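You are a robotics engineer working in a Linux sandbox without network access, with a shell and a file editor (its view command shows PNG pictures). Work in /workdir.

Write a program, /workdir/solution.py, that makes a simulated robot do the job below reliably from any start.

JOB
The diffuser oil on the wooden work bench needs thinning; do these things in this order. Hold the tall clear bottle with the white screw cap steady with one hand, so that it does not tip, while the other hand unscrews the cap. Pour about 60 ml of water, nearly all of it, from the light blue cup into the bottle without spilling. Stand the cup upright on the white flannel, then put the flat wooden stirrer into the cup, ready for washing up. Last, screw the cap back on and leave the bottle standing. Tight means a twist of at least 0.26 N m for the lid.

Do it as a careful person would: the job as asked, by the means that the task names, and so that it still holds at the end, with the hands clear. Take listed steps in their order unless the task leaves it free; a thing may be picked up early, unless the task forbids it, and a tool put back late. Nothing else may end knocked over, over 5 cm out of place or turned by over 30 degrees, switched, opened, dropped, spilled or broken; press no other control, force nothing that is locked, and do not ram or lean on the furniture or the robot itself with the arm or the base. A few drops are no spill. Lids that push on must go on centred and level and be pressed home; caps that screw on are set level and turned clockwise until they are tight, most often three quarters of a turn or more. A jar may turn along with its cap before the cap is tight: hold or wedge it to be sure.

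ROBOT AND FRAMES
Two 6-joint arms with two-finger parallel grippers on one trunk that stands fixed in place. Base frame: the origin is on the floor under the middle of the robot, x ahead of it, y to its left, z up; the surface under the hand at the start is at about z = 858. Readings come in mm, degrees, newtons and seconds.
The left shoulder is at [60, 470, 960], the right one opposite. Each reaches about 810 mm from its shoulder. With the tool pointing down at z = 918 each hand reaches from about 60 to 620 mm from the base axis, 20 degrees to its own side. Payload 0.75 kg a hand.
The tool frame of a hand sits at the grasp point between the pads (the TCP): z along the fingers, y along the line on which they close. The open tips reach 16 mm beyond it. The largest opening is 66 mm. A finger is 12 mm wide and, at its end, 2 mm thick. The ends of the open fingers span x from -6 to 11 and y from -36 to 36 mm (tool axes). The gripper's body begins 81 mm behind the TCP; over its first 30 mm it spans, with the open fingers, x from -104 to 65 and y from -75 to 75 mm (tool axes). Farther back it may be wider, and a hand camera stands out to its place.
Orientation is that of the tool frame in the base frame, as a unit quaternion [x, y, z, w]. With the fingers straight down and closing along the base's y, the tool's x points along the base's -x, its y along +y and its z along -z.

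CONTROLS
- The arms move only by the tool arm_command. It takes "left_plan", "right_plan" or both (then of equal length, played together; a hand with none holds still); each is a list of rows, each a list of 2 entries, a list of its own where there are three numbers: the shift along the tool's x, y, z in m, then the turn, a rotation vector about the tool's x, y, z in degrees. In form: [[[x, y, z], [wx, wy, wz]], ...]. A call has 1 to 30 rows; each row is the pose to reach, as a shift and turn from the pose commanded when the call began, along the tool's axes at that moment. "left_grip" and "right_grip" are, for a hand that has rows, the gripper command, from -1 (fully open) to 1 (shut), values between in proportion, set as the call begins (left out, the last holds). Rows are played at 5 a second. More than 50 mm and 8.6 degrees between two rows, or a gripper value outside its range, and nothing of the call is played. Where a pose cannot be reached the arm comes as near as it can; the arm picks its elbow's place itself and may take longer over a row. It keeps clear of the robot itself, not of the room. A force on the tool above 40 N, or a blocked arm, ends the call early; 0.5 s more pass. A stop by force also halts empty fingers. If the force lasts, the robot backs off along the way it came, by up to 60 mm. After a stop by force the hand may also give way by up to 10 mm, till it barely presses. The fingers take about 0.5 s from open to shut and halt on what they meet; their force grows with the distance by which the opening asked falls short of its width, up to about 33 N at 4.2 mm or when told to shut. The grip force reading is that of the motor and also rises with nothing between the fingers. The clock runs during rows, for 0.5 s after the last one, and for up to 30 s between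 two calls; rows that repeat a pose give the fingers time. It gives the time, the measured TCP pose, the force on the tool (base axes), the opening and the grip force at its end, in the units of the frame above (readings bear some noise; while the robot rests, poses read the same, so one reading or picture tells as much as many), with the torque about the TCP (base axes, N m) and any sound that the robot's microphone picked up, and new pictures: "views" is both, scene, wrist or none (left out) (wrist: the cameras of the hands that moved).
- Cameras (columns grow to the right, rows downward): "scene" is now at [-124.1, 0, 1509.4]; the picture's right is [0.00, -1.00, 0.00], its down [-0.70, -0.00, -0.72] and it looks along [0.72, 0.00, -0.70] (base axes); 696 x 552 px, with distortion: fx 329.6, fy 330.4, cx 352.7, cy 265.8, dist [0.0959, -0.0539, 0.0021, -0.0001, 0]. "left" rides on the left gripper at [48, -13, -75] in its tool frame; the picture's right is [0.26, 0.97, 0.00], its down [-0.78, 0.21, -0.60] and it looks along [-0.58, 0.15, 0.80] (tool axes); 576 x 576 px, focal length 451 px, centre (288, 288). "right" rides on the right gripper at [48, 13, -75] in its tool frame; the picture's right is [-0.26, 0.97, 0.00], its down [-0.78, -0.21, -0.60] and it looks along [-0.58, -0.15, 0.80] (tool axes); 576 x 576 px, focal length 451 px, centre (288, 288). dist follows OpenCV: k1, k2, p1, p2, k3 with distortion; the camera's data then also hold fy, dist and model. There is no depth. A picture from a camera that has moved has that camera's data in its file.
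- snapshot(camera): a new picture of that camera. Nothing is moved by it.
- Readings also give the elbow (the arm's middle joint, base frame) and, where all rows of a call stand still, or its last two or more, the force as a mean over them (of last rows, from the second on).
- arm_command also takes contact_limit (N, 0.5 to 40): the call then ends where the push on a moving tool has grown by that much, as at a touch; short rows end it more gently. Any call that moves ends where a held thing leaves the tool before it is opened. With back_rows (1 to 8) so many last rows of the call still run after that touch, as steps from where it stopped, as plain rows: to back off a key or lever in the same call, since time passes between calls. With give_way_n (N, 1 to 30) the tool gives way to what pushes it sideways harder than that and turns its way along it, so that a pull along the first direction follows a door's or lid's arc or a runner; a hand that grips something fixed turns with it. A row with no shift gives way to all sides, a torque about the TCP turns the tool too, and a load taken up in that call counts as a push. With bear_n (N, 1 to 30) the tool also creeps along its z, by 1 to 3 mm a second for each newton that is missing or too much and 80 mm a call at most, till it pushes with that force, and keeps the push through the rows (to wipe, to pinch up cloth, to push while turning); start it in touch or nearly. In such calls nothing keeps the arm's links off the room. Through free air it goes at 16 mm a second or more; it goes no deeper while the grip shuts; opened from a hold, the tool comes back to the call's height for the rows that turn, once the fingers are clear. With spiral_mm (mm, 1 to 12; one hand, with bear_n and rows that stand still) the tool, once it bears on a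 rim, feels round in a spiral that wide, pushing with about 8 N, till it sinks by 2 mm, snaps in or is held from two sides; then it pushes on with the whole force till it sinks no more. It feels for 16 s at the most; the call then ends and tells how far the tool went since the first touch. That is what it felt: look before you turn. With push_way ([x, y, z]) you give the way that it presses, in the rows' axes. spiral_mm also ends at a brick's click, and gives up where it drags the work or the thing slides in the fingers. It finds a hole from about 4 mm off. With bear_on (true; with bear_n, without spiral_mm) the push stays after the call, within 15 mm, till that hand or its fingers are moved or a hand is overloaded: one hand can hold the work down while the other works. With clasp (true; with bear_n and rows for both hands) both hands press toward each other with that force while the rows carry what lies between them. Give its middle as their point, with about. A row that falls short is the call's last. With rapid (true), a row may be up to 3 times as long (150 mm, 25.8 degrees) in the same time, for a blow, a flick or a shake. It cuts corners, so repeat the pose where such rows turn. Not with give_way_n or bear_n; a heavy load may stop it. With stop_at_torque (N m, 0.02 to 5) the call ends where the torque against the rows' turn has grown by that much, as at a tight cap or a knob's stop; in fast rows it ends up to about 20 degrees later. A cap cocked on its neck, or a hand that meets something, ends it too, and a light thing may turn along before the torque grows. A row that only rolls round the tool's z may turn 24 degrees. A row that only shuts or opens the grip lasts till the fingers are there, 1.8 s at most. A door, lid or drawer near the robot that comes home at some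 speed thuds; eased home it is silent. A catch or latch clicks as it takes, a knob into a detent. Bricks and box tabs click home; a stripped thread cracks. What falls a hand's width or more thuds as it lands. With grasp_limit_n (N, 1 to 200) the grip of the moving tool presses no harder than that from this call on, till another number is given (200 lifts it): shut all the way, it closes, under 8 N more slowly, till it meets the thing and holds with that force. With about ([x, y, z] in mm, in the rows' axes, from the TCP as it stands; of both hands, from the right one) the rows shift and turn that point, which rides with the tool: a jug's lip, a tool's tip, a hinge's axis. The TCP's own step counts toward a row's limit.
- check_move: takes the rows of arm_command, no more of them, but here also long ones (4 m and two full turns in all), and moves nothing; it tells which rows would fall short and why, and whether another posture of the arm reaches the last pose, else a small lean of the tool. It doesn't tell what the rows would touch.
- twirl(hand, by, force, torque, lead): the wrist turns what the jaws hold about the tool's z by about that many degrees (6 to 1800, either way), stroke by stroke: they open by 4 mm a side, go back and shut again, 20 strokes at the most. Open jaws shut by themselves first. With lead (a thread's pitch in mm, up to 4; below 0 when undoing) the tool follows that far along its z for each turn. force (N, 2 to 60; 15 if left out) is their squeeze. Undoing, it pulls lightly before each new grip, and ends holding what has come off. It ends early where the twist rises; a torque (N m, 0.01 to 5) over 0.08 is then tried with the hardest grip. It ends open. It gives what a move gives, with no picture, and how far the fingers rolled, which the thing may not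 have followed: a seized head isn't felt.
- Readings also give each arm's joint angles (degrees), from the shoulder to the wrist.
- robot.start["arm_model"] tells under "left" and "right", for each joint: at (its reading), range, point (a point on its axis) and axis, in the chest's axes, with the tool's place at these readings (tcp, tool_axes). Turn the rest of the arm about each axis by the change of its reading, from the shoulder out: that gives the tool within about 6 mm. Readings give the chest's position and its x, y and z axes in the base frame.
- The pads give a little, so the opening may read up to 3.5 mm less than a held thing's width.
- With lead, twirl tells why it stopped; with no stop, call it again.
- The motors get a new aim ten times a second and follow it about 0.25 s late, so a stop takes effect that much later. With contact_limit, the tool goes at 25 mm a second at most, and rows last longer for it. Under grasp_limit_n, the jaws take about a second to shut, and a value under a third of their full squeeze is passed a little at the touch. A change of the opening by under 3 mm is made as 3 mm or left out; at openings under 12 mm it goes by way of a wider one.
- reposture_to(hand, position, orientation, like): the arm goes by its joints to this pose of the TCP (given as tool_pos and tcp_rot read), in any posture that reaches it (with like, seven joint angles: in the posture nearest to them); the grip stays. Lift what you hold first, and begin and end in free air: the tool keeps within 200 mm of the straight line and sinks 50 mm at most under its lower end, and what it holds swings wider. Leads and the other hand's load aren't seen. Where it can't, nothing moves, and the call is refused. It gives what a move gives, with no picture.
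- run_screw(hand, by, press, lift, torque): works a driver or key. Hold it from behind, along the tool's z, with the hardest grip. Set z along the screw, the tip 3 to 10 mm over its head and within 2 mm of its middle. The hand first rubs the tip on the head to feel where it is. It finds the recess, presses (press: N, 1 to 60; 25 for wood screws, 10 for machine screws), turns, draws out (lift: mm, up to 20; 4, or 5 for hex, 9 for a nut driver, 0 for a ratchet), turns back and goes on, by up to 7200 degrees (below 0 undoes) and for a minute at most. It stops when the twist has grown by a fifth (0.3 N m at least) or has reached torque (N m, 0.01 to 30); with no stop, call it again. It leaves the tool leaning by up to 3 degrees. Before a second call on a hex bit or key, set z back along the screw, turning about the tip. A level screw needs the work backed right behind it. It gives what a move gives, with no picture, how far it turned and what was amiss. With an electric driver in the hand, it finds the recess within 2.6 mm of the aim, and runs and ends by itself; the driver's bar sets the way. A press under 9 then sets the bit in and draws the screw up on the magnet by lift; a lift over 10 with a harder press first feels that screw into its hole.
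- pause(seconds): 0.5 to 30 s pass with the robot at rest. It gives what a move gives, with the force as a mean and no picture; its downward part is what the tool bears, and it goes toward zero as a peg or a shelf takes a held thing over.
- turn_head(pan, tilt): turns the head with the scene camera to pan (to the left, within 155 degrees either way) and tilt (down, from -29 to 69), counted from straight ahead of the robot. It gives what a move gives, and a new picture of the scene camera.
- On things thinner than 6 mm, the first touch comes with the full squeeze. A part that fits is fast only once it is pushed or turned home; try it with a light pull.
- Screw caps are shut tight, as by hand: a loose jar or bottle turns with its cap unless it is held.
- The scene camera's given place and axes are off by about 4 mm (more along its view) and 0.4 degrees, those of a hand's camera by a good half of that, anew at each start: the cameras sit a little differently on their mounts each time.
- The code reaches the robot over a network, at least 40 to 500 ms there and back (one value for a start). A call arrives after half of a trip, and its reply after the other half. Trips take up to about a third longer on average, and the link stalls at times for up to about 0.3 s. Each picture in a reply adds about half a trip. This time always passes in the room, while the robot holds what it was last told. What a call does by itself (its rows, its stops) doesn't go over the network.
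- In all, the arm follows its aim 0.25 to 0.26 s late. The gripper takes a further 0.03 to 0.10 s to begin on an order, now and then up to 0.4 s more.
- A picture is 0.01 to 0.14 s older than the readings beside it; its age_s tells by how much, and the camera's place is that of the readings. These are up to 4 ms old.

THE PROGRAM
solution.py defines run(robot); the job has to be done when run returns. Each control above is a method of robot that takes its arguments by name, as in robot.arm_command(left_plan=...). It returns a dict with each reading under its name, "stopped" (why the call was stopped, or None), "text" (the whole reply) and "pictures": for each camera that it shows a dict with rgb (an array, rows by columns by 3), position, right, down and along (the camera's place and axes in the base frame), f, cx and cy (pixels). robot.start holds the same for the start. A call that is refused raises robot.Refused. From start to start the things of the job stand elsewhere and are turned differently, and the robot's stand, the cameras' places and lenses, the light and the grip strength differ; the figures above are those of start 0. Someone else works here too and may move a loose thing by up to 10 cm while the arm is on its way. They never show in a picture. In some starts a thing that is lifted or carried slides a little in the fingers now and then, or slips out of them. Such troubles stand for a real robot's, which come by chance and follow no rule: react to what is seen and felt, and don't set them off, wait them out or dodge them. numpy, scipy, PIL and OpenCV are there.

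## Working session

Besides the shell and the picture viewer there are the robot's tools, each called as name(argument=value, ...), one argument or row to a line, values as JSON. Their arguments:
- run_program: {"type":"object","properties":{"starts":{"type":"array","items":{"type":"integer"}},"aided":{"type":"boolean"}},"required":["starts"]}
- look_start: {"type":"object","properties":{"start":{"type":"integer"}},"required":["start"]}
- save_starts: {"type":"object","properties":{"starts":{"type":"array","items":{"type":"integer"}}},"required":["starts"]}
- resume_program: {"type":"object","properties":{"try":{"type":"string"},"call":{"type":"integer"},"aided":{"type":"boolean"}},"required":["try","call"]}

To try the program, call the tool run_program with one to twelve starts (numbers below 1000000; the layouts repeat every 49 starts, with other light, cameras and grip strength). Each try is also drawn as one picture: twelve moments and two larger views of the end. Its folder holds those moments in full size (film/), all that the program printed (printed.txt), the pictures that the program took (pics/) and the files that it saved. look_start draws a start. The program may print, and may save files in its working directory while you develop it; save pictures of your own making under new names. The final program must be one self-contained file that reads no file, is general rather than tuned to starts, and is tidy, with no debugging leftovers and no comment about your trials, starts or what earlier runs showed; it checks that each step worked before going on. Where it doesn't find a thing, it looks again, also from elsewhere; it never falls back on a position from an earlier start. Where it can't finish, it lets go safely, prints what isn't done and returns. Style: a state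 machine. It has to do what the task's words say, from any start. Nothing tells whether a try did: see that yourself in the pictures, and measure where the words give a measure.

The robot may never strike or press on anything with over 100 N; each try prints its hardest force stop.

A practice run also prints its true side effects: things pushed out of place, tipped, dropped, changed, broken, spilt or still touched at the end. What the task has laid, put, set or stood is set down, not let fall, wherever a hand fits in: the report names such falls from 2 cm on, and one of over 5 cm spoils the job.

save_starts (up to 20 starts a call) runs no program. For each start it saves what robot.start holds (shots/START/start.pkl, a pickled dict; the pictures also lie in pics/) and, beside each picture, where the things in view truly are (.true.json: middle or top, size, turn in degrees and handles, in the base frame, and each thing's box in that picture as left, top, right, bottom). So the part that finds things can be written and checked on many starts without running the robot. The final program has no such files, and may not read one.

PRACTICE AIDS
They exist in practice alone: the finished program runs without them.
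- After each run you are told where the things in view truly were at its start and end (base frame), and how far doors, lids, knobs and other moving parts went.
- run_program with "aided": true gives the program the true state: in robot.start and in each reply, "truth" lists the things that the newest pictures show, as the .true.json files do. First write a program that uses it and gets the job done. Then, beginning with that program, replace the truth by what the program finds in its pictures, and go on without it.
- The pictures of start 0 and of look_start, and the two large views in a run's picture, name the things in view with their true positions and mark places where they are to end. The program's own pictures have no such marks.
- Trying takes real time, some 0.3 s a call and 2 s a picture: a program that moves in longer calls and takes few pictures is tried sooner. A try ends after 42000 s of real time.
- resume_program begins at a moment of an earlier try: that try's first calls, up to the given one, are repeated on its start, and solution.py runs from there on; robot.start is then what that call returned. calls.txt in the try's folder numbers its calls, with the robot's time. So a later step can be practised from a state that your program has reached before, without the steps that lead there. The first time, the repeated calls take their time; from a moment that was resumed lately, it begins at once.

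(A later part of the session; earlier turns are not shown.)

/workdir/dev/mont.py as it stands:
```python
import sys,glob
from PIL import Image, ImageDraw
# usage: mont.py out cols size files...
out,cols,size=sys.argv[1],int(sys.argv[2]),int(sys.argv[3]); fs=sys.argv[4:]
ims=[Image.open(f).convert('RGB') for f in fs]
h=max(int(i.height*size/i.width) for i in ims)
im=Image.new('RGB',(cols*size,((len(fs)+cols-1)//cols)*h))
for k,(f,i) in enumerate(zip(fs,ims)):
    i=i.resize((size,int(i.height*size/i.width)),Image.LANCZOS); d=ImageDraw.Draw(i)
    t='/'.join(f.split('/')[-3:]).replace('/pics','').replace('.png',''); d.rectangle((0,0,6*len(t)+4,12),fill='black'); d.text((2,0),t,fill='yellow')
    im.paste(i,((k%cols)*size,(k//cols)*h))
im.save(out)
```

```bash
cd /workdir/dev && cat > a_kin.py <<'E'
import itertools

import cv2
import numpy as np
from scipy import ndimage
from scipy.optimize import least_squares
from scipy.spatial.transform import Rotation as Rot

# ---------------------------------------------------------------- kinematics

HANDS = ("left", "right")
OTHER = {"left": "right", "right": "left"}
UP = np.array([0.0, 0.0, 1.0])
UPPER_ARM, FOREARM, HAND_LENGTH = 305.9, 300.0, 199.7
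ELBOW_SET = np.radians(11.25)
JOINT_LOW = np.radians([-120, -98, 27, -168, -100, -170])
JOINT_HIGH = np.radians([120, 66, 160, 168, 122, 170])
READY = np.radians([0, -22, 82, 0, 112, 0])


class Trouble(Exception):
    """A step has not worked."""


def unit(v):
    return v / np.linalg.norm(v, axis=-1, keepdims=True)


def rot_x(a):
    c, s = np.cos(a), np.sin(a)
    return np.array([[1, 0, 0], [0, c, -s], [0, s, c]])


def rot_y(a):
    c, s = np.cos(a), np.sin(a)
    return np.array([[c, 0, s], [0, 1, 0], [-s, 0, c]])


def rot_z(a):
    c, s = np.cos(a), np.sin(a)
    return np.array([[c, -s, 0], [s, c, 0], [0, 0, 1]])


def frame(position=(0, 0, 0), rotation=np.eye(3)):
    pose = np.eye(4)
    pose[:3, :3], pose[:3, 3] = rotation, position
    return pose


def apply(pose, points):
    return np.asarray(points, float) @ pose[:3, :3].T + pose[:3, 3]


def raised(pose, height):
    return frame(UP * height) @ pose


def backed(pose, distance):
    return pose @ frame((0, 0, -distance))


def tool_axes(heading, pitch, roll=0.0):
    """Fingers along a heading, pitched below the level and rolled (all in degrees)."""
    return rot_z(np.radians(heading)) @ rot_y(np.radians(90 + pitch)) @ rot_z(np.radians(roll))


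def gap_between(a, b):
    """Distance (mm) and angle (degrees) between two poses."""
    cosine = (np.trace(a[:3, :3].T @ b[:3, :3]) - 1) / 2
    return np.linalg.norm(a[:3, 3] - b[:3, 3]), np.degrees(np.arccos(np.clip(cosine, -1, 1)))


class Arm:
    """One arm. `error` holds its joint zeros, its base shift and its camera's shift and turn."""

    ERROR_SPREAD = np.r_[[1.2] * 3, [4.0] * 3, [8.0] * 3, [1.5] * 3, [0.25] * 3]

    def __init__(self, name, start):
        self.name = name
        self.side = 1.0 if name == "left" else -1.0
        self.shoulder = np.add(start["chest position"], start["arm_model"][name]["point"][1])
        self.error = np.zeros(15)
        self.note(start)
        self.aim = self.read.copy()
        self.goal = self.read.copy()
        self.way = np.zeros(6)
        self.trim = np.zeros(6)
        self.load = 0.0
        self.mount = np.linalg.inv(self.chain(self.read)[0]) @ camera_pose(start["pictures"][name])

    def note(self, reply):
        self.read = np.radians(np.delete(reply[self.name + "_joint angles"], 2))
        self.opening = reply[self.name + "_grip_width"]

    @property
    def zero(self):
        return np.radians(self.error[:6])

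    @property
    def joints(self):
        return self.read + self.zero

    @property
    def pose(self):
        return self.forward(self.joints)

    def chain(self, q):
        """Tool pose, joint axes and points on these axes, for the nominal arm."""
        turn = -self.side
        waist = rot_z(turn * q[0])
        elbow = self.shoulder + (waist @ rot_y(q[1] + ELBOW_SET))[:, 2] * UPPER_ARM
        forearm = waist @ rot_y(q[1] + q[2]) @ rot_z(turn * q[3])
        wrist = elbow + forearm[:, 2] * FOREARM
        tool = forearm @ rot_y(q[4]) @ rot_z(turn * q[5])
        axes = [turn * UP, waist[:, 1], waist[:, 1], turn * forearm[:, 2], forearm[:, 1], turn * tool[:, 2]]
        points = [self.shoulder, self.shoulder, elbow, wrist, wrist, wrist]
        return frame(wrist + tool[:, 2] * HAND_LENGTH, tool), np.array(axes), np.array(points)

    def forward(self, q):
        return frame(self.error[6:9]) @ self.chain(q)[0]

    def eye(self):
        """The camera's pose in the tool frame."""
        turn = Rot.from_rotvec(self.error[12:], degrees=True).as_matrix()
        return frame(self.mount[:3, 3] + self.error[9:12], turn @ self.mount[:3, :3])

    def postures(self, pose):
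        """All joint vectors within the limits that reach a pose."""
        turn = -self.side
        wrist = pose[:3, 3] - pose[:3, 2] * HAND_LENGTH - self.shoulder - self.error[6:9]
        cosine = (wrist @ wrist - UPPER_ARM ** 2 - FOREARM ** 2) / (2 * UPPER_ARM * FOREARM)
        if abs(cosine) >= 1:
            return []
        bend = np.arccos(cosine)
        heading = np.arctan2(wrist[1], wrist[0])
        lean = (np.arctan2(np.hypot(wrist[0], wrist[1]), wrist[2])
                - np.arctan2(FOREARM * np.sin(bend), UPPER_ARM + FOREARM * cosine))
        m = (rot_z(heading) @ rot_y(lean + bend)).T @ pose[:3, :3]
        found = [np.array([turn * heading, lean - ELBOW_SET, bend + ELBOW_SET,
                           turn * np.arctan2(f * m[1, 2], f * m[0, 2]),
                           f * np.arccos(min(1.0, max(-1.0, m[2, 2]))),
                           turn * np.arctan2(f * m[2, 1], -f * m[2, 0])]) for f in (1, -1)]
        return [q for q in found if (q > JOINT_LOW).all() and (q < JOINT_HIGH).all()]

    def follow(self, poses, q):
        """The joint path from q through the poses along straight lines, or None."""
        path, here = [q], self.forward(q)
        for pose in poses:
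            distance, angle = gap_between(here, pose)
            steps = int(max(distance / 15, angle / 6)) + 1
            spin = cv2.Rodrigues(here[:3, :3].T @ pose[:3, :3])[0]
            for u in np.arange(1, steps + 1) / steps:
                between = frame(here[:3, 3] * (1 - u) + pose[:3, 3] * u, here[:3, :3] @ cv2.Rodrigues(spin * u)[0])
                near = [s for s in self.postures(between) if np.abs(s - path[-1]).max() < 0.45]
                if not near or abs(near[0][4]) < 0.14:
                    return None
                path.append(near[0])
            here = pose
        return path

    def trail(self, q, way):
        """How far weight and friction keep the joints off their command, after moving in the given ways."""
        pose, axes, points = self.chain(q)
        masses = np.array([0.8, 0.7, 0.9, self.load])
        places = np.array([(points[1] + points[2]) / 2, (points[2] + points[3]) / 2,
                           apply(pose, (-10, 0, -120)), pose[:3, 3]])
        levers = places[None] - points[:, None]
        borne = np.arange(6)[:, None] <= np.array([1, 2, 5, 5])
        torque = (borne * (levers[..., 0] * axes[:, 1:2] - levers[..., 1] * axes[:, :1])) @ masses * 9.81e-3
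        sag = np.array([0, 0.2, 0, 0, 0, 0]) + np.array([0, 0.18, 0.12, 0.5, 0.2, 0]) * torque
        friction = np.array([0.15, 0.42, 0.12, 0.12, 0.27, 0.2]) + np.array([0, 0.11, 0.045, 0, 0, 0]) * np.abs(torque)
        return np.radians(sag - friction * way)


E
cat > b_cam.py <<'E'
# ---------------------------------------------------------------- cameras and their calibration

def camera_pose(picture):
    u, _, vt = np.linalg.svd(np.column_stack([picture["right"], picture["down"], picture["along"]]))
    return frame(picture["position"], u @ vt)


class Head:
    """The scene camera. `error` holds its shift and turn on the mount."""

    ERROR_SPREAD = np.r_[3.0, 3.0, 5.0, [0.3] * 3]

    def __init__(self):
        self.error = np.zeros(6)


class View:
    """A picture together with the place of its camera."""

    def __init__(self, picture, carrier):
        self.rgb = np.ascontiguousarray(picture["rgb"], np.uint8)
        self.focal = np.array([picture["f"], picture.get("fy", picture["f"])], float)
        self.centre = np.array([picture["cx"], picture["cy"]], float) - 0.5
        self.dist = np.array(picture.get("dist", np.zeros(5)), float)
        self.carrier = carrier
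        self.on_hand = isinstance(carrier, Arm)
        self.read = carrier.read.copy() if self.on_hand else camera_pose(picture)
        self.opening = carrier.opening if self.on_hand else None
        self.place()

    def place(self):
        error = self.carrier.error
        if self.on_hand:
            self.tool = self.carrier.forward(self.read + self.carrier.zero)
            self.pose = self.tool @ self.carrier.eye()
        else:
            self.pose = self.read @ frame(error[:3], Rot.from_rotvec(error[3:], degrees=True).as_matrix())
        self.origin = self.pose[:3, 3]

    def project(self, points):
        """Pixels of points; those outside the lens's field land far off the picture."""
        local = (points - self.origin) @ self.pose[:3, :3]
        depth = np.maximum(local[..., 2], 1e-3)
        x, y = np.clip(local[..., 0] / depth, -9, 9), np.clip(local[..., 1] / depth, -9, 9)
        k1, k2, p1, p2, k3 = self.dist
        r2 = np.minimum(x * x + y * y, 2.0)
        radial = 1 + r2 * (k1 + r2 * (k2 + r2 * k3))
        bent = np.stack([x * radial + 2 * p1 * x * y + p2 * (r2 + 2 * x * x),
                         y * radial + 2 * p2 * x * y + p1 * (r2 + 2 * y * y)], -1)
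        return bent * self.focal + self.centre

    def local_rays(self, pixels):
        scaled = ((np.asarray(pixels, float) - self.centre) / self.focal).reshape(-1, 1, 2)
        flat = cv2.undistortPoints(scaled, np.eye(3), self.dist).reshape(-1, 2)
        return unit(np.c_[flat, np.ones(len(flat))])

    def on_level(self, pixels, z):
        rays = self.local_rays(pixels) @ self.pose[:3, :3].T
        return self.origin + rays * ((z - self.origin[2]) / np.minimum(rays[:, 2:], -1e-3))


def find_features(view):
    """Rays (camera axes) and descriptors of a picture's SIFT points, leaving out the black robot."""
    dark = (cv2.GaussianBlur(view.rgb.max(2), (0, 0), 1.5) < 48).astype(np.uint8)
    robot = cv2.dilate(cv2.morphologyEx(dark, cv2.MORPH_OPEN, np.ones((21, 21))), np.ones((15, 15)))
    sift = cv2.SIFT_create(nfeatures=2500, contrastThreshold=0.012, enable_precise_upscale=True)
    points, marks = sift.detectAndCompute(cv2.cvtColor(view.rgb, cv2.COLOR_RGB2GRAY), 1 - robot)
    if len(points) < 10:
        return None
    return view.local_rays([p.pt for p in points]), np.sqrt(marks / marks.sum(1, keepdims=True))


def match_views(views):
    """Matched features of all pairs of views: the two views' numbers and the two rays."""
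    features = [find_features(view) for view in views]
    numbers, rays = [np.zeros((0, 2), int)], [np.zeros((0, 2, 3))]
    for i, j in itertools.combinations([k for k, f in enumerate(features) if f], 2):
        likeness = features[i][1] @ features[j][1].T
        own, mate = np.arange(len(likeness)), likeness.argmax(1)
        best, mutual = likeness[own, mate], likeness.argmax(0)[mate] == own
        likeness[own, mate] = 0
        clear = mutual & (1 - best < 0.66 * (1 - likeness.max(1)))
        if clear.sum() < 14:
            continue
        a, b = features[i][0][own[clear]], features[j][0][mate[clear]]
        _, agree = cv2.findEssentialMat(a[:, :2] / a[:, 2:], b[:, :2] / b[:, 2:], np.eye(3),
                                        cv2.USAC_FAST, 0.995, 0.005, 400)
        if agree is not None and agree.sum() >= 13:
            agree = agree.ravel() > 0
            numbers.append(np.tile([i, j], (agree.sum(), 1)))
            rays.append(np.stack([a[agree], b[agree]], 1))
    return np.concatenate(numbers), np.concatenate(rays)


def calibrate(views, carriers):
    """Fits the errors of arms and head so that matched rays meet. Returns the points where they do."""
    numbers, rays = match_views(views)
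    if len(numbers) < 600:
        raise Trouble("too few features to calibrate the arms")
    spread = np.concatenate([c.ERROR_SPREAD for c in carriers])
    firsts = np.cumsum([0] + [len(c.error) for c in carriers])
    shared, count = len(spread), len(views)
    jitter = np.concatenate([[0.4] * 3 + [0.06] * 3] * count)
    prior = 1 / np.r_[spread, jitter] ** 2
    state = np.zeros(len(prior))

    def place_all(values):
        for carrier, first in zip(carriers, firsts):
            carrier.error = values[first:first + len(carrier.error)].copy()
        for view in views:
            view.place()
        return np.array([v.origin for v in views]), np.array([v.pose[:3, :3] for v in views])

    for scale in np.repeat([60, 20, 8, 3, 1.2, 0.7], 2) / 450:
        origins, axes = place_all(state)
        gain = np.zeros((count, 6, shared))
        for k in range(shared):
            moved, turned = place_all(state + 0.01 * (np.arange(len(state)) == k))
            spin = Rot.from_matrix(turned @ axes.transpose(0, 2, 1)).as_rotvec(degrees=True)
            gain[:, :, k] = np.c_[moved - origins, spin] / 0.01
        gain = np.c_[gain.reshape(-1, shared), np.eye(6 * count)]
        own = state[shared:].reshape(-1, 6)
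        origins, axes = origins + own[:, :3], Rot.from_rotvec(own[:, 3:], degrees=True).as_matrix() @ axes

        ends, ways = origins[numbers], np.einsum("nkij,nkj->nki", axes[numbers], rays)
        miss = ray_miss(ends, ways)
        slope = np.zeros((len(miss), 2, 6))
        for end, k in itertools.product(range(2), range(3)):
            nudge = np.zeros((2, 3))
            nudge[end, k] = 1e-3
            slope[:, end, k] = (ray_miss(ends + nudge, ways) - miss) / 1e-3
            slope[:, end, k + 3] = (ray_miss(ends, ways + np.cross(np.radians(nudge), ways)) - miss) / 1e-3
        weight = 1 / (1 + (miss / scale) ** 2) * (450 / 1.0) ** 2
        columns, slope = (numbers[:, :, None] * 6 + np.arange(6)).reshape(-1, 12), slope.reshape(-1, 12)
        normal, pull = np.zeros((6 * count, 6 * count)), np.zeros(6 * count)
        np.add.at(normal, (columns[:, :, None], columns[:, None]), np.einsum("n,ni,nj->nij", weight, slope, slope))
        np.add.at(pull, columns, (weight * miss)[:, None] * slope)
        state -= np.linalg.solve(gain.T @ normal @ gain + np.diag(prior), gain.T @ pull + prior * state)
    place_all(state)
    good = np.abs(miss) < 1 / 450
    if good.mean() < 0.5:
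        raise Trouble("the arms' calibration does not fit the pictures")
    good &= np.sum(ways[:, 0] * ways[:, 1], 1) < np.cos(np.radians(12))
    across = np.eye(3) - ways[good, :, :, None] * ways[good, :, None, :]
    return np.linalg.solve(across.sum(1), (across @ ends[good, :, :, None]).sum(1))[..., 0]


def ray_miss(ends, ways):
    """The angle by which each pair of rays fails to meet."""
    base = ends[:, 1] - ends[:, 0] + 1e-6
    a, b = np.cross(base, ways[:, 0]), np.cross(base, ways[:, 1])
    return np.sum(a * ways[:, 1], 1) / np.sqrt(np.sum(a * a + b * b, 1))


E
cat > d_move.py <<'E'
# ---------------------------------------------------------------- driving the robot

MAX_OPENING = 66.0
SURVEY = {
    "left": [[-6, -61, 132, 81, 72, 67], [-8, 11, 61, 78, 108, 46], [7, 19, 47, 60, 104, 55],
             [82, 5, 60, -20, 118, 87], [80, -2, 88, -63, 91, -41], [63, 13, 70, -74, 101, -120],
             [50, 20, 51, -52, 78, -153], [81, -24, 112, -68, 35, -162], [-26, -40, 106, 18, 84, -119]],
    "right": [[-7, 9, 55, 18, 112, -85], [-6, 7, 76, 91, 83, 74], [30, 22, 46, 38, 91, 34],
              [-42, -53, 131, 84, 77, 116], [14, -62, 129, 50, 58, 68], [73, -9, 96, -44, 48, 163],
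              [63, -16, 102, -74, 38, -83], [56, 25, 43, -50, 87, -129], [79, -20, 88, -32, 116, 13]],
}


class Driver:
    """Plays joint paths as rows, makes up for the soft joints and keeps the readings."""

    def __init__(self, robot):
        self.robot = robot
        self.arms = {name: Arm(name, robot.start) for name in HANDS}
        self.head = Head()
        self.reply = robot.start

    def call(self, control, **arguments):
        try:
            self.reply = getattr(self.robot, control)(**arguments)
        except self.robot.Refused as refusal:
            raise Trouble(f"{control} was refused: {refusal}") from None
        for arm in self.arms.values():
            if arm.name + "_joint angles" in self.reply:
                arm.note(self.reply)
        return self.reply

    def view(self, arm):
        return View(self.robot.snapshot(camera=arm.name)["pictures"][arm.name], arm)

    def scene(self, pan=0.0, tilt=48.0):
        return View(self.call("turn_head", pan=float(pan), tilt=float(tilt))["pictures"]["scene"], self.head)

    def send(self, aims, **options):
        """Plays lists of motor aims, all of one length, for one or both arms."""
        poses = {arm: [arm.chain(q)[0] for q in [arm.aim, *rows]] for arm, rows in aims.items()}
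        sizes = np.max([[gap_between(a, b) for a, b in zip(p, p[1:])] for p in poses.values()], 0)
        parts = (sizes / [45, 7.5]).max(1).astype(int) + 1
        times = np.concatenate([k + np.arange(1, n + 1) / n for k, n in enumerate(parts)])
        aims = {arm: resample([arm.aim, *rows], np.arange(len(rows) + 1), times) for arm, rows in aims.items()}
        for batch in np.array_split(np.arange(len(times)), -(-len(times) // 30)):
            plans = {}
            for arm, rows in aims.items():
                undo = np.linalg.inv(arm.chain(arm.aim)[0])
                steps = [undo @ arm.chain(q)[0] for q in rows[batch]]
                plans[arm.name + "_plan"] = [
                    [(s[:3, 3] / 1000).tolist(), Rot.from_matrix(s[:3, :3]).as_rotvec(degrees=True).tolist()]
                    for s in steps]
            reply = self.call("arm_command", **plans, **options)
            for arm, rows in aims.items():
                arm.aim = rows[batch[-1]]
                if reply["stopped"]:
                    self.rejoin(arm)
            if reply["stopped"]:
                break
        return reply

    def rejoin(self, arm):
        """Takes up an arm's state after the robot has moved or stopped it by itself."""
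        arm.goal = arm.joints
        arm.aim = arm.read - arm.trail(arm.goal, 0)
        arm.way, arm.trim = np.zeros(6), np.zeros(6)

    def play(self, paths, speed=150.0, spin=36.0, **options):
        """Moves along joint paths, easing in and out; speed is in mm and spin in degrees a second."""
        paths = {arm: np.array([arm.goal, *path]) for arm, path in paths.items()}
        clocks = {}
        for arm, path in paths.items():
            poses = [arm.chain(q)[0] for q in path]
            sizes = np.array([gap_between(a, b) for a, b in zip(poses, poses[1:])]) / [speed, spin]
            swing = np.degrees(np.abs(np.diff(path, axis=0)).max(1)) / (1.6 * spin)
            clocks[arm] = np.r_[0, np.cumsum(np.maximum(sizes.max(1), swing) + 1e-6)]
        count = int(5 * max(clock[-1] for clock in clocks.values())) + 3
        pace = np.minimum(np.minimum(np.arange(count) + 1, count - np.arange(count)), 3)
        aims = {}
        for arm, path in paths.items():
            aims[arm] = []
            for q in resample(path, clocks[arm] / clocks[arm][-1], np.cumsum(pace) / pace.sum()):
                step = q - arm.goal
                arm.way = np.clip(arm.way + step / np.radians(0.08), -1, 1)
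                arm.trim = arm.trim * np.exp(-np.abs(step).max() / 0.5)
                arm.goal = q
                aims[arm].append(q - arm.zero - arm.trail(q, arm.way) + arm.trim)
        return self.send(aims, **options)

    def move(self, arm, path, **options):
        if path is None:
            raise Trouble(f"the {arm.name} arm cannot reach where it has to go")
        reply = self.play({arm: path}, **options)
        if reply["stopped"]:
            raise Trouble(f"the {arm.name} arm was stopped: {reply['stopped']}")

    def line(self, arm, *poses, **options):
        self.move(arm, arm.follow(poses, arm.goal), **options)

    def settle(self, arm, within=1.0, tries=4):
        """Trims the motors' aim until the tool rests on its goal."""
        for _ in range(tries):
            distance, angle = gap_between(arm.pose, arm.forward(arm.goal))
            if distance < within and angle < within * 0.7:
                break
            short = np.clip(arm.goal - arm.joints, -0.03, 0.03)
            short[np.abs(short) < np.radians(0.08)] = 0
            arm.trim = arm.trim + np.where(short * arm.way < 0, 0.3, 0.9) * short
            arm.way = np.where(short == 0, arm.way, np.sign(short))
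            self.send({arm: [arm.goal - arm.zero - arm.trail(arm.goal, arm.way) + arm.trim] * 2})

    def grip(self, arm, opening, **options):
        """Sets the fingers' opening; 0 shuts them. Returns the opening reached."""
        order = {arm.name + "_grip": float(np.clip(1 - 2 * opening / MAX_OPENING, -1, 1))}
        self.send({arm: [arm.aim] * 4}, **order, **options)
        return arm.opening

    def survey(self):
        """Pictures of the bench from many postures of both arms, and from the head."""
        views = [self.scene(pan) for pan in (15, -15)]
        for k in range(len(SURVEY["left"])):
            paths = {arm: np.linspace(arm.goal, np.radians(SURVEY[name][k]), 20) for name, arm in self.arms.items()}
            if self.play(paths, speed=220.0)["stopped"]:
                raise Trouble("an arm was stopped while looking round")
            pictures = self.send({arm: [arm.aim] for arm in paths}, views="wrist")["pictures"]
            views += [View(pictures[arm.name], arm) for arm in paths]
        self.play({arm: np.linspace(arm.goal, READY, 20) for arm in self.arms.values()}, speed=220.0)
        return views


def resample(path, clock, times):
    return np.array([np.interp(times, clock, column) for column in np.transpose(path)]).T


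E
cat > devlog.py <<'E'
import pickle, time
class Logged:
    def __init__(self, robot):
        self._r=robot; self.start=robot.start; self.Refused=robot.Refused; self.log=[('start',{},robot.start)]
    def __getattr__(self,name):
        def f(**kw):
            r=getattr(self._r,name)(**kw); self.log.append((name,kw,r)); return r
        return f
    def save(self): pickle.dump(self.log,open('log.pkl','wb'))
np.set_printoptions(suppress=True,linewidth=200,precision=1)
def truth(r,name):
    for t in r.get('truth',[]):
        if name in t['name']: return t
E
cat > exp3.py <<'E'
def run(robot):
    robot=Logged(robot)
    try:
        d=Driver(robot)
        views=d.survey()
        t=time.time()
        X=calibrate(views,[*d.arms.values(),d.head])
        print(time.time()-t,len(X))
        for a in [*d.arms.values(),d.head]: print(np.round(a.error,2).tolist())
        d.scene(0)
    finally: robot.save()
E
cat a_kin.py b_cam.py d_move.py devlog.py exp3.py > ../solution.py
```

```text
(no output)
```

run_program(
  starts=[0],
  aided=true,
)

```text
start 0: the program ran to its end; ended at 69 s after 23 calls; force stops 0; side effects: none; picture: runs/005_start0/film.png
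truly, at the start (base frame, mm): diffuser oil bottle middle [488.0, 181.0, 964.0], turned -166.0 degrees; soaking beaker middle [410.0, 404.0, 901.0], turned -110.0 degrees; face flannel middle [435.0, -187.0, 861.0], its own corners [[351.0, -110.0, 861.0], [358.0, -267.0, 861.0], [515.0, -262.0, 861.0], [508.0, -105.0, 861.0]], 100% lying open; wooden stirrer middle [295.0, 185.0, 861.0], turned 111.0 degrees; lid middle [488.0, 181.0, 1059.0], turned -166.0 degrees; make-up brush middle [573.0, 460.0, 865.0], turned -74.0 degrees; spare brush head middle [559.0, 584.0, 865.0], turned -96.0 degrees; stud press lever middle [680.0, -296.0, 1085.0], turned to -0.0 degrees (shut 0.0, open 32.0); rechargeable battery middle [600.0, 313.0, 869.0], turned -86.0 degrees
truly, at the end (base frame, mm): diffuser oil bottle middle [488.0, 181.0, 964.0], turned -166.0 degrees; soaking beaker middle [410.0, 404.0, 901.0], turned -110.0 degrees; face flannel middle [435.0, -187.0, 861.0], its own corners [[351.0, -110.0, 861.0], [358.0, -267.0, 861.0], [515.0, -262.0, 861.0], [508.0, -105.0, 861.0]], 100% lying open; wooden stirrer middle [295.0, 185.0, 861.0], turned 111.0 degrees; lid middle [488.0, 181.0, 1059.0], turned -166.0 degrees; stud press lever middle [680.0, -296.0, 1085.0], turned to -0.0 degrees (shut 0.0, open 32.0); make-up brush middle [573.0, 460.0, 865.0], turned -74.0 degrees
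truly, parts that move: stud press lever turns from 0 (shut) to 32 (open) degrees: -0 at the start, -0 to -0 on the way, -0 at the end; stud press ram slides from 0 (shut) to 37 (open) mm: 0 at the start, 0 to 0 on the way, 0 at the end; hot towel cabinet door turns from 0 (shut) to 88 (open) degrees: 0 at the start, 0 to 0 on the way, 0 at the end; electric toothbrush power button slides from 0 (shut) to 3 (open) mm: -0 at the start, -0 to -0 on the way, -0 at the end; battery tester test button slides from 0 (shut) to 3 (open) mm: -0 at the start, -0 to -0 on the way, -0 at the end
4.639974355697632 2455
[-0.23, -0.45, 0.7, -0.89, 1.34, -3.13, 6.3, 0.35, 3.05, -0.06, -0.17, -0.72, -0.19, 0.03, 0.02]
[1.44, 0.27, -0.61, -3.26, 0.41, -1.57, 4.76, 2.65, -1.71, -0.75, 0.29, -0.11, 0.31, 0.03, -0.02]
[-0.23, 2.48, -5.52, 0.09, -0.04, 0.18]
```

```bash
cd /workdir/dev && cat > lib.py <<'E'
import os
os.environ['OMP_NUM_THREADS']='1'; os.environ['OPENBLAS_NUM_THREADS']='1'
import glob,sys
_here=os.path.dirname(os.path.abspath(__file__))
for _f in sorted(glob.glob(_here+'/[a-z]_*.py'))+[_here+'/devlog.py']:
    exec(compile(open(_f).read(),_f,'exec'))
def load(run):
    """views of a logged run: (arms, head, views, log); each view has .k (call number) and .reply"""
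    log=pickle.load(open(run+'/log.pkl','rb'))
    arms={h:Arm(h,log[0][2]) for h in HANDS}; head=Head(); views=[]
    for k,(n,kw,r) in enumerate(log):
        for a in arms.values():
            if a.name+'_joint angles' in r: a.note(r)
        for c,p in r['pictures'].items():
            v=View(p,head if c=='scene' else arms[c]); v.k=k; v.reply=r; v.cam=c; views.append(v)
    return arms,head,views,log
E
cat > t_cal.py <<'E'
from lib import *
arms,head,views,log=load('../runs/005_start0'); cs=[*arms.values(),head]
a2,h2,v2,_=load('../runs/004_start0')
for v in v2: v.carrier=head if v.cam=='scene' else arms[v.cam]
sv=views[3:23]
num,rays=match_views(sv)
def pts():
    for v in sv: v.place()
    ends=np.array([v.origin for v in sv])[num]; ways=np.einsum("nkij,nkj->nki",np.array([v.pose[:3,:3] for v in sv])[num],rays)
    ac=np.eye(3)-ways[:,:,:,None]*ways[:,:,None,:]
    return np.linalg.solve(ac.sum(1)+1e-9*np.eye(3),(ac@ends[...,None]).sum(1))[...,0],(abs(ray_miss(ends,ways))<1/450)&(np.sum(ways[:,0]*ways[:,1],1)<.97)
Q=[]
for h,a in arms.items():
    s=a.side
    for p,Rt in [((400,140*s,1060),tool_axes(0,90)),((400,-140*s,1030),tool_axes(-60*s,10)),((450,300*s,870),tool_axes(60,90)),((400,0,930),tool_axes(-50*s,60)),((400,100*s,1130),tool_axes(-40*s,0,90))]:
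        Q.append((a,a.postures(frame(p,Rt))[0]))
calibrate(views+v2,cs); X0,ok=pts(); P0=[a.forward(q) for a,q in Q]
for c in cs: print(c.error.round(2).tolist())
print(np.histogram(X0[ok,2],np.arange(846,872,2))[0])
calibrate(sv,cs); X1,_=pts(); P1=[a.forward(q) for a,q in Q]
ok&=(X0[:,0]<800)
print('map shift',np.median((X1-X0)[ok],0),(X1-X0)[ok].std(0))
for a,b in zip(P0,P1): print(b[:3,3]-a[:3,3],round(gap_between(a,b)[1],2))
E
mv t_cal.py test_cal.py; python3 test_cal.py
```

```text
[-0.11, -0.19, 0.46, -0.91, 1.36, -3.07, 0.76, 1.72, 12.16, 0.92, -0.2, -0.51, -0.12, -0.04, 0.01]
[1.26, 0.1, -0.33, -3.31, 0.41, -1.58, -1.35, 5.51, 7.74, -0.26, 0.49, -0.9, 0.38, 0.04, -0.02]
[1.23, 0.65, -16.76, 0.11, -0.08, 0.21]
[  2   2   6   3   2   8   8  20  33  72 159 210]
map shift [ 6.2  0.1 -9.6] [1.5 1.5 1.7]
[ 5.6 -1.3 -9.4] 0.0
[ 5.6 -1.3 -9.4] 0.0
[ 5.6 -1.3 -9.4] 0.0
[ 5.6 -1.3 -9.4] 0.0
[ 5.6 -1.3 -9.4] 0.0
[ 6.2 -2.9 -9.6] 0.0
[ 6.2 -2.9 -9.6] 0.0
[ 6.2 -2.9 -9.6] 0.0
[ 6.2 -2.9 -9.6] 0.0
[ 6.2 -2.9 -9.6] 0.0
```

```bash
cd /workdir/dev && python3 - <<'E'
s=open('b_cam.py').read()
s=s.replace("""        likeness = features[i][1] @ features[j][1].T
""","""        if np.linalg.norm(views[i].origin - views[j].origin) < 30:
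            continue
        likeness = features[i][1] @ features[j][1].T
""").replace("""        weight = 1 / (1 + (miss""","""        slope[:, 1, :3] = -slope[:, 0, :3]
        weight = 1 / (1 + (miss""")
open('b_cam.py','w').write(s)
E
sed -i 's/a.forward(q) for/a.forward(q+a.zero) for/' test_cal.py; python3 test_cal.py
```

```text
[-0.09, -0.18, 0.46, -0.91, 1.36, -3.06, 7.55, 1.75, 1.9, 0.93, -0.18, -0.47, -0.12, -0.04, 0.01]
[1.24, 0.11, -0.33, -3.31, 0.41, -1.58, 5.13, 5.48, -2.56, -0.26, 0.46, -0.92, 0.37, 0.04, -0.02]
[1.22, 2.17, -5.02, 0.06, -0.06, 0.21]
[ 10   8  22  38  90 166 214 246 267 122  50  24]
map shift [-0.4  0.4  0.7] [1.4 1.4 1.7]
[-1.1  0.2  1.8] 0.1
[-0.   0.3  2.2] 0.16
[-1.6 -0.   1.7] 0.11
[-0.5  0.2  2. ] 0.11
[-1.   0.6  1.2] 0.15
[-0.8 -0.8  0.7] 0.22
[-1.9 -0.9  0.9] 0.21
[ 0.4 -0.8  0.6] 0.2
[-1.3 -0.6  0.8] 0.21
[-0.9 -0.8  1.4] 0.21
```

```bash
cd /workdir/dev && cat >> devlog.py <<'E'
def checkpoint(robot,obj,name):
    d=obj if isinstance(obj,Driver) else obj.drive
    r=d.robot; d.robot=None
    pickle.dump(obj,open(f'ck_{name}.pkl','wb')); d.robot=r
    print('checkpoint',name,'log',len(robot.log)-1,'clock',d.reply.get('clock'))
class _U(pickle.Unpickler):
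    def find_class(self,m,n):
        return globals()[n] if n in globals() and not m.startswith(('numpy','scipy')) else super().find_class(m,n)
def restore(robot,path):
    obj=_U(open(path,'rb')).load()
    d=obj if isinstance(obj,Driver) else obj.drive
    d.robot=robot
    return obj
import sys,types
if __name__ not in sys.modules or not hasattr(sys.modules[__name__],'Driver'):
    sys.modules[__name__]=type('M',(),{'__getattr__':lambda s,n: globals()[n] if n in globals() else object.__getattribute__(s,n)})()
E
cat > exp4.py <<'E'
def run(robot):
    robot=Logged(robot)
    try:
        d=Driver(robot)
        views=d.survey()
        X=calibrate(views,[*d.arms.values(),d.head])
        for a in [*d.arms.values(),d.head]: print(np.round(a.error,2).tolist())
        for a in d.arms.values(): a.goal=a.goal+a.zero
        L,R=d.arms['left'],d.arms['right']
        b=np.array(truth(robot.start,'oil bottle')['centre']); b[2]=truth(robot.start,'oil bottle')['foot_top_z'][0]
        c=np.array(truth(robot.start,'beaker')['centre']); c[2]=b[2]
        def go(a,p,Rt):
            q=min(a.postures(frame(p,Rt)),key=lambda s:abs(s-a.goal).sum())
            d.move(a,np.linspace(a.goal,q,20)); e=gap_between(a.pose,frame(p,Rt)); d.settle(a); print(np.degrees(q),np.array(e),np.array(gap_between(a.pose,frame(p,Rt)))); return d.view(a)
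        for w in (40,20,0,66):
            d.grip(L,w); d.view(L)
        for az,pitch,roll,dist in ((-20,90,0,110),(-20,60,0,90),(0,120,0,120)):
            Rt=tool_axes(az,pitch,roll); go(L,c+UP*60-Rt@L.mount[:3,2]*dist+UP*20,Rt)
        d.move(L,np.linspace(L.goal,READY,20))
        Rt=tool_axes(-45,60); go(L,b+UP*185-Rt@L.mount[:3,2]*90,Rt)
        go(L,b+UP*125-Rt@L.mount[:3,2]*150,Rt)
        d.move(L,np.linspace(L.goal,READY,20))
        Rt=tool_axes(65,60); go(R,b+UP*185-Rt@R.mount[:3,2]*130,Rt)
        Rt=tool_axes(65,35); go(R,b+UP*172-Rt[:,2]*70,Rt)
        checkpoint(robot,d,'a')
        import os; print(os.getcwd(),os.path.exists('/workdir/dev/lib.py'))
    finally: robot.save()
E
cat a_kin.py b_cam.py d_move.py devlog.py exp4.py > ../solution.py
```

```text
(no output)
```

run_program(
  starts=[5],
  aided=true,
)

```text
start 5: the program crashed; ended at 85 s after 39 calls; force stops 0; side effects: none; picture: runs/006_start5/film.png
truly, at the start (base frame, mm): diffuser oil bottle middle [371.0, 190.0, 963.0], turned 6.0 degrees; soaking beaker middle [455.0, 384.0, 899.0], turned -44.0 degrees; face flannel middle [366.0, -175.0, 859.0], its own corners [[288.0, -92.0, 859.0], [283.0, -249.0, 859.0], [440.0, -257.0, 859.0], [445.0, -99.0, 859.0]], 100% lying open; wooden stirrer middle [304.0, 262.0, 859.0], turned -90.0 degrees; lid middle [371.0, 190.0, 1058.0], turned 6.0 degrees; stud press lever middle [602.0, -303.0, 1084.0], turned to -0.0 degrees (shut 0.0, open 32.0); make-up brush middle [554.0, 459.0, 863.0], turned -78.0 degrees; spare brush head middle [549.0, 584.0, 864.0], turned -100.0 degrees; leather tab middle [538.0, -343.0, 861.0], turned -102.0 degrees; rechargeable battery middle [569.0, 311.0, 867.0], turned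 -90.0 degrees; hot towel cabinet door middle [697.0, -549.0, 987.0], turned to 0.0 degrees (shut 0.0, open 88.0); sponge middle [627.0, -403.0, 873.0]; stud press ram middle [668.0, -304.0, 973.0], slid to 0.0 (shut 0.0, open 37.0); leather tab middle [538.0, -243.0, 861.0], turned -82.0 degrees
truly, at the end (base frame, mm): diffuser oil bottle middle [371.0, 190.0, 963.0], turned 6.0 degrees; soaking beaker middle [455.0, 384.0, 899.0], turned -44.0 degrees; face flannel middle [366.0, -175.0, 859.0], its own corners [[288.0, -92.0, 859.0], [283.0, -249.0, 859.0], [440.0, -257.0, 859.0], [445.0, -99.0, 859.0]], 100% lying open; wooden stirrer middle [304.0, 262.0, 859.0], turned -90.0 degrees; make-up brush middle [554.0, 459.0, 863.0], turned -78.0 degrees; lid middle [371.0, 190.0, 1058.0], turned 6.0 degrees; rechargeable battery middle [569.0, 311.0, 867.0], turned -90.0 degrees; rechargeable battery middle [569.0, 283.0, 867.0], turned -90.0 degrees; battery tray middle [569.0, 267.0, 862.0], turned -90.0 degrees; rechargeable battery middle [569.0, 251.0, 867.0], turned -90.0 degrees; rechargeable battery middle [569.0, 221.0, 867.0], turned -90.0 degrees; laundry stamp middle [649.0, 356.0, 895.0], turned -90.0 degrees; wide-tooth comb middle [629.0, 556.0, 859.0], turned -84.0 degrees; laundry tag middle [559.0, 137.0, 857.0], turned -85.0 degrees; salt scoop middle [646.0, 206.0, 871.0], turned -90.0 degrees; ultraviolet steriliser start button middle [728.0, 431.0, 880.0], slid to -0.0 (shut 0.0, open 3.0)
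truly, parts that move: stud press lever turns from 0 (shut) to 32 (open) degrees: -0 at the start, -0 to -0 on the way, -0 at the end; hot towel cabinet door turns from 0 (shut) to 88 (open) degrees: 0 at the start, 0 to 0 on the way, 0 at the end; stud press ram slides from 0 (shut) to 37 (open) mm: 0 at the start, 0 to 0 on the way, 0 at the end; hot towel cabinet switch slides from 0 (shut) to 14 (open) mm: 0 at the start, 0 to 0 on the way, 0 at the end; electric toothbrush power button slides from 0 (shut) to 3 (open) mm: -0 at the start, -0 to -0 on the way, -0 at the end; battery tester test button slides from 0 (shut) to 3 (open) mm: -0 at the start, -0 to -0 on the way, -0 at the end; label printer print button slides from 0 (shut) to 3 (open) mm: -0 at the start, -0 to -0 on the way, -0 at the end; ultraviolet steriliser start button slides from 0 (shut) to 3 (open) mm: -0 at the start, -0 to -0 on the way, -0 at the end
[0.57, 0.16, -0.34, -2.8, 0.52, -0.67, 0.0, -2.1, -1.85, -0.34, -2.42, -2.45, -0.02, 0.15, 0.06]
[-0.48, -0.27, 0.09, 2.24, -2.23, 0.25, -3.5, -3.11, -1.5, 3.58, 0.07, 0.4, -0.01, 0.15, 0.02]
[-2.68, -0.96, 0.65, -0.05, -0.02, -0.12]
[ 13.3  -3.5 100.7   0.   82.9  -6.7] [5.9 1.2] [0.8 0.3]
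[  9.  -21.5 133.8   8.8  38.6 -16.4] [4.2 0.6] [0.8 0.2]
Traceback (most recent call last):
  File "solution.py", line 513, in run
    Rt=tool_axes(az,pitch,roll); go(L,c+UP*60-Rt@L.mount[:3,2]*dist+UP*20,Rt)
                                 ~~^^^^^^^^^^^^^^^^^^^^^^^^^^^^^^^^^^^^^^^^^^
  File "solution.py", line 508, in go
    q=min(a.postures(frame(p,Rt)),key=lambda s:abs(s-a.goal).sum())
ValueError: min() iterable argument is empty
```

```bash
cd /workdir && sed -i 's/\[8.0\] \* 3, \[1.5\] \* 3/[8.0] * 3, [2.0] * 3/' dev/a_kin.py && ls runs/006_start5/pics/*left.png | tail -6 | xargs python3 dev/mont.py m.png 3 576; tail -18 runs/006_start5/calls.txt | tr '\n' ';'
```

```text
22 61.3 s arm_command;23 69.1 s arm_command;24 69.2 s snapshot;25 70.9 s arm_command;26 71.0 s snapshot;27 72.7 s arm_command;28 72.8 s snapshot;29 74.7 s arm_command;30 74.9 s snapshot;31 77.6 s arm_command;32 78.6 s arm_command;33 79.6 s arm_command;34 80.6 s arm_command;35 80.8 s snapshot;36 82.8 s arm_command;37 83.9 s arm_command;38 84.9 s arm_command;39 85.0 s snapshot;
```

View /workdir/m.png

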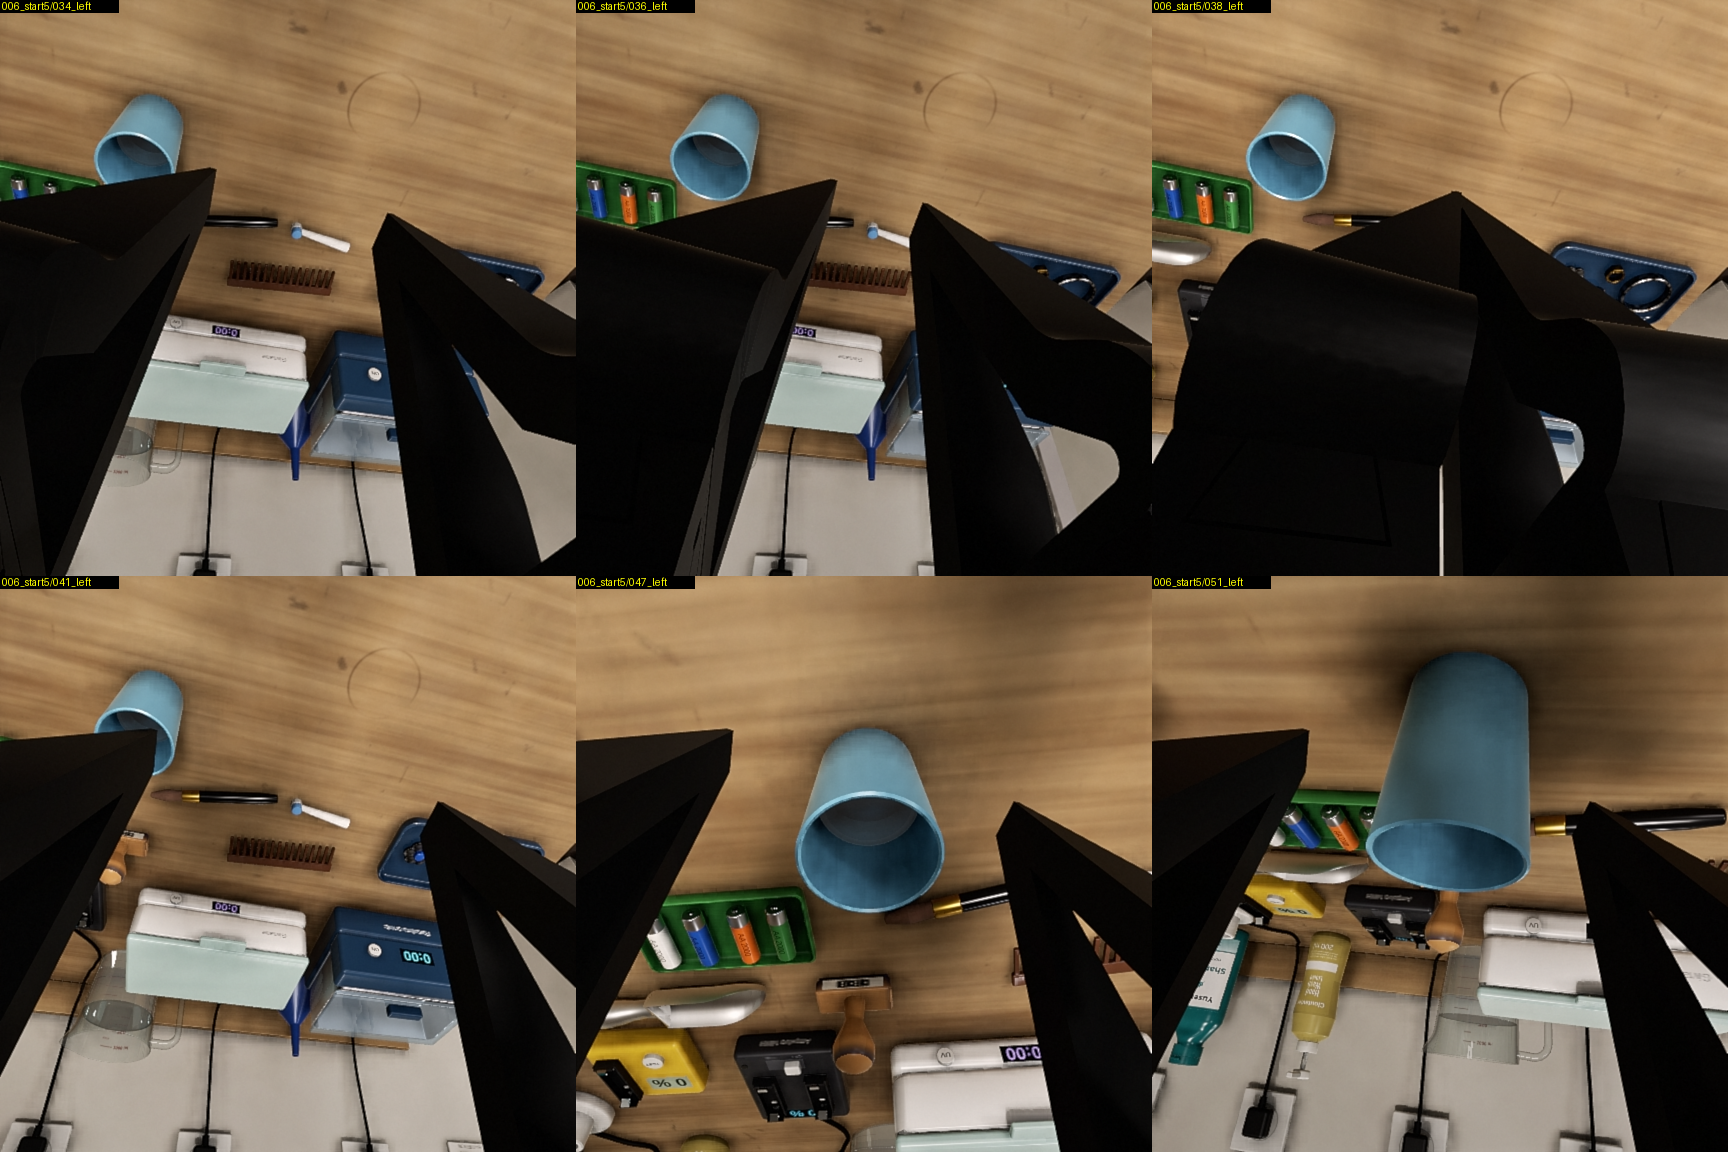

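```bash
cd /workdir/dev && python3 - <<'E'
s=open('exp4.py').read()
s=s.replace("""        for w in (40,20,0,66):
            d.grip(L,w); d.view(L)
""","").replace(",(0,120,0,120))",",(0,105,0,90))").replace("Rt=tool_axes(-45,60)","Rt=tool_axes(-45,65)")
open('exp4.py','w').write(s)
E
cat a_kin.py b_cam.py d_move.py devlog.py exp4.py > ../solution.py
python3 - <<'E'
from lib import *
arms,head,views,log=load('../runs/006_start5'); L,R=arms.values()
b=np.array([371,190,856.]); c=np.array([455,384,856.])
def t(a,p,Rt): print(p,np.degrees(a.postures(frame(p,Rt))))
Rt=tool_axes(0,105); t(L,c+UP*80-Rt@L.mount[:3,2]*90,Rt)
Rt=tool_axes(-45,65); t(L,b+UP*185-Rt@L.mount[:3,2]*90,Rt); t(L,b+UP*125-Rt@L.mount[:3,2]*150,Rt)
Rt=tool_axes(65,60); t(R,b+UP*185-Rt@R.mount[:3,2]*130,Rt)
for p in (35,25,15,5): Rt=tool_axes(65,p); t(R,b+UP*172-Rt[:,2]*70,Rt); t(R,b+UP*172,Rt)
E
```

```text
[ 423.4  370.1 1019.1] [[13.5 13.5 81.4  3.5 99.7 13.7]]
[ 306.3  235.1 1084.4] [[ 43.2 -19.5 109.    0.8  65.6  -2. ]]
[ 263.2  265.1 1053.3] [[ 45.3 -29.4 122.5  -0.1  61.9   0.3]]
[ 303.6   92.  1093.5] [[66.9 38.4 30.3 -0.9 81.3  1.8]]
[ 346.8  138.  1068.2] [[64.7 31.8 58.3  0.5 34.9 -0.6]]
[ 371.  190. 1028.] [[64.7 50.  33.1  0.4 41.9 -0.4]]
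[ 344.2  132.5 1057.6] [[64.6 27.3 73.6  1.3 14.1 -1.4]]
[ 371.  190. 1028.] [[64.7 43.5 51.1  0.8 20.4 -0.9]]
[ 342.4  128.7 1046.1] [[64.6 26.6 83.6 -3.9 -5.2  3.8]]
[ 371.  190. 1028.] [[64.7 41.6 60.8  6.9  2.6 -7. ]]
[ 341.5  126.8 1034.1] [[ 64.6  28.8  89.5  -0.9 -23.3   0.8]]
[ 371.  190. 1028.] [[ 64.7  42.4  66.2  -1.4 -13.6   1.3]]
```

run_program(
  starts=[5],
  aided=true,
)

```text
start 5: the program crashed; ended at 99 s after 47 calls; force stops 0; side effects: none; picture: runs/007_start5/film.png
truly, at the start (base frame, mm): diffuser oil bottle middle [371.0, 190.0, 963.0], turned 6.0 degrees; soaking beaker middle [455.0, 384.0, 899.0], turned -44.0 degrees; face flannel middle [366.0, -175.0, 859.0], its own corners [[288.0, -92.0, 859.0], [283.0, -249.0, 859.0], [440.0, -257.0, 859.0], [445.0, -99.0, 859.0]], 100% lying open; wooden stirrer middle [304.0, 262.0, 859.0], turned -90.0 degrees; lid middle [371.0, 190.0, 1058.0], turned 6.0 degrees; stud press lever middle [602.0, -303.0, 1084.0], turned to -0.0 degrees (shut 0.0, open 32.0); make-up brush middle [554.0, 459.0, 863.0], turned -78.0 degrees; spare brush head middle [549.0, 584.0, 864.0], turned -100.0 degrees; leather tab middle [538.0, -343.0, 861.0], turned -102.0 degrees; rechargeable battery middle [569.0, 311.0, 867.0], turned -90.0 degrees; hot towel cabinet door middle [697.0, -549.0, 987.0], turned to 0.0 degrees (shut 0.0, open 88.0); sponge middle [627.0, -403.0, 873.0]; stud press ram middle [668.0, -304.0, 973.0], slid to 0.0 (shut 0.0, open 37.0); leather tab middle [538.0, -243.0, 861.0], turned -82.0 degrees
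truly, at the end (base frame, mm): diffuser oil bottle middle [371.0, 190.0, 963.0], turned 6.0 degrees; soaking beaker middle [455.0, 384.0, 899.0], turned -44.0 degrees; face flannel middle [366.0, -175.0, 859.0], its own corners [[288.0, -92.0, 859.0], [283.0, -249.0, 859.0], [440.0, -257.0, 859.0], [445.0, -99.0, 859.0]], 100% lying open; wooden stirrer middle [304.0, 262.0, 859.0], turned -90.0 degrees; lid middle [371.0, 190.0, 1058.0], turned 6.0 degrees; stud press lever middle [602.0, -303.0, 1084.0], turned to -0.0 degrees (shut 0.0, open 32.0); make-up brush middle [554.0, 459.0, 863.0], turned -78.0 degrees
truly, parts that move: stud press lever turns from 0 (shut) to 32 (open) degrees: -0 at the start, -0 to -0 on the way, -0 at the end; hot towel cabinet door turns from 0 (shut) to 88 (open) degrees: 0 at the start, 0 to 0 on the way, 0 at the end; stud press ram slides from 0 (shut) to 37 (open) mm: 0 at the start, 0 to 0 on the way, 0 at the end; hot towel cabinet switch slides from 0 (shut) to 14 (open) mm: 0 at the start, 0 to 0 on the way, 0 at the end; electric toothbrush power button slides from 0 (shut) to 3 (open) mm: -0 at the start, -0 to -0 on the way, -0 at the end; battery tester test button slides from 0 (shut) to 3 (open) mm: -0 at the start, -0 to -0 on the way, -0 at the end; label printer print button slides from 0 (shut) to 3 (open) mm: -0 at the start, -0 to -0 on the way, -0 at the end
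[0.56, 0.1, -0.3, -2.78, 0.51, -0.68, -0.4, -2.69, -0.18, 0.07, -2.64, -2.71, -0.04, 0.14, 0.04]
[-0.54, -0.32, 0.12, 2.2, -2.2, 0.19, -4.01, -2.17, 0.85, 4.29, 0.11, -0.53, 0.04, 0.16, 0.01]
[-2.73, 0.19, -0.13, 0.08, 0.02, -0.16]
[ 13.2  -3.5 100.9   0.   82.6  -6.8] [6.2 1.3] [0.6 0.2]
[  8.9 -21.3 133.9   9.   38.2 -16.8] [5.5 0.6] [1.  0.4]
[13.1 13.5 81.4  3.4 99.7 13.3] [3.8 0.6] [0.7 0.3]
[ 42.7 -19.8 109.2   1.1  65.6  -2.6] [4.7 0.8] [0.7 0.4]
[ 44.7 -29.8 122.7   0.1  62.1  -0.4] [2.8 0.4] [1.1 0.4]
Traceback (most recent call last):
  File "solution.py", line 516, in run
    Rt=tool_axes(65,60); go(R,b+UP*185-Rt@R.mount[:3,2]*130,Rt)
                         ~~^^^^^^^^^^^^^^^^^^^^^^^^^^^^^^^^^^^^
  File "solution.py", line 508, in go
    q=min(a.postures(frame(p,Rt)),key=lambda s:abs(s-a.goal).sum())
ValueError: min() iterable argument is empty
```

```bash
cd /workdir && python3 - <<'E'
import glob
from PIL import Image
fs=sorted(glob.glob('runs/007_start5/pics/*left.png'))[-3:]
im=Image.new('RGB',(1728,864))
im.paste(Image.open(fs[0]).crop((144,100,432,532)).resize((576,864),Image.LANCZOS).rotate(180),(0,0))
im.paste(Image.open(fs[1]).crop((144,0,432,432)).resize((576,864),Image.LANCZOS).rotate(180),(576,0))
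im.paste(Image.open(fs[2]).crop((128,60,448,540)).resize((576,864),Image.LANCZOS).rotate(180),(1152,0))
im.save('m.png')
E
```

```text
(no output)
```

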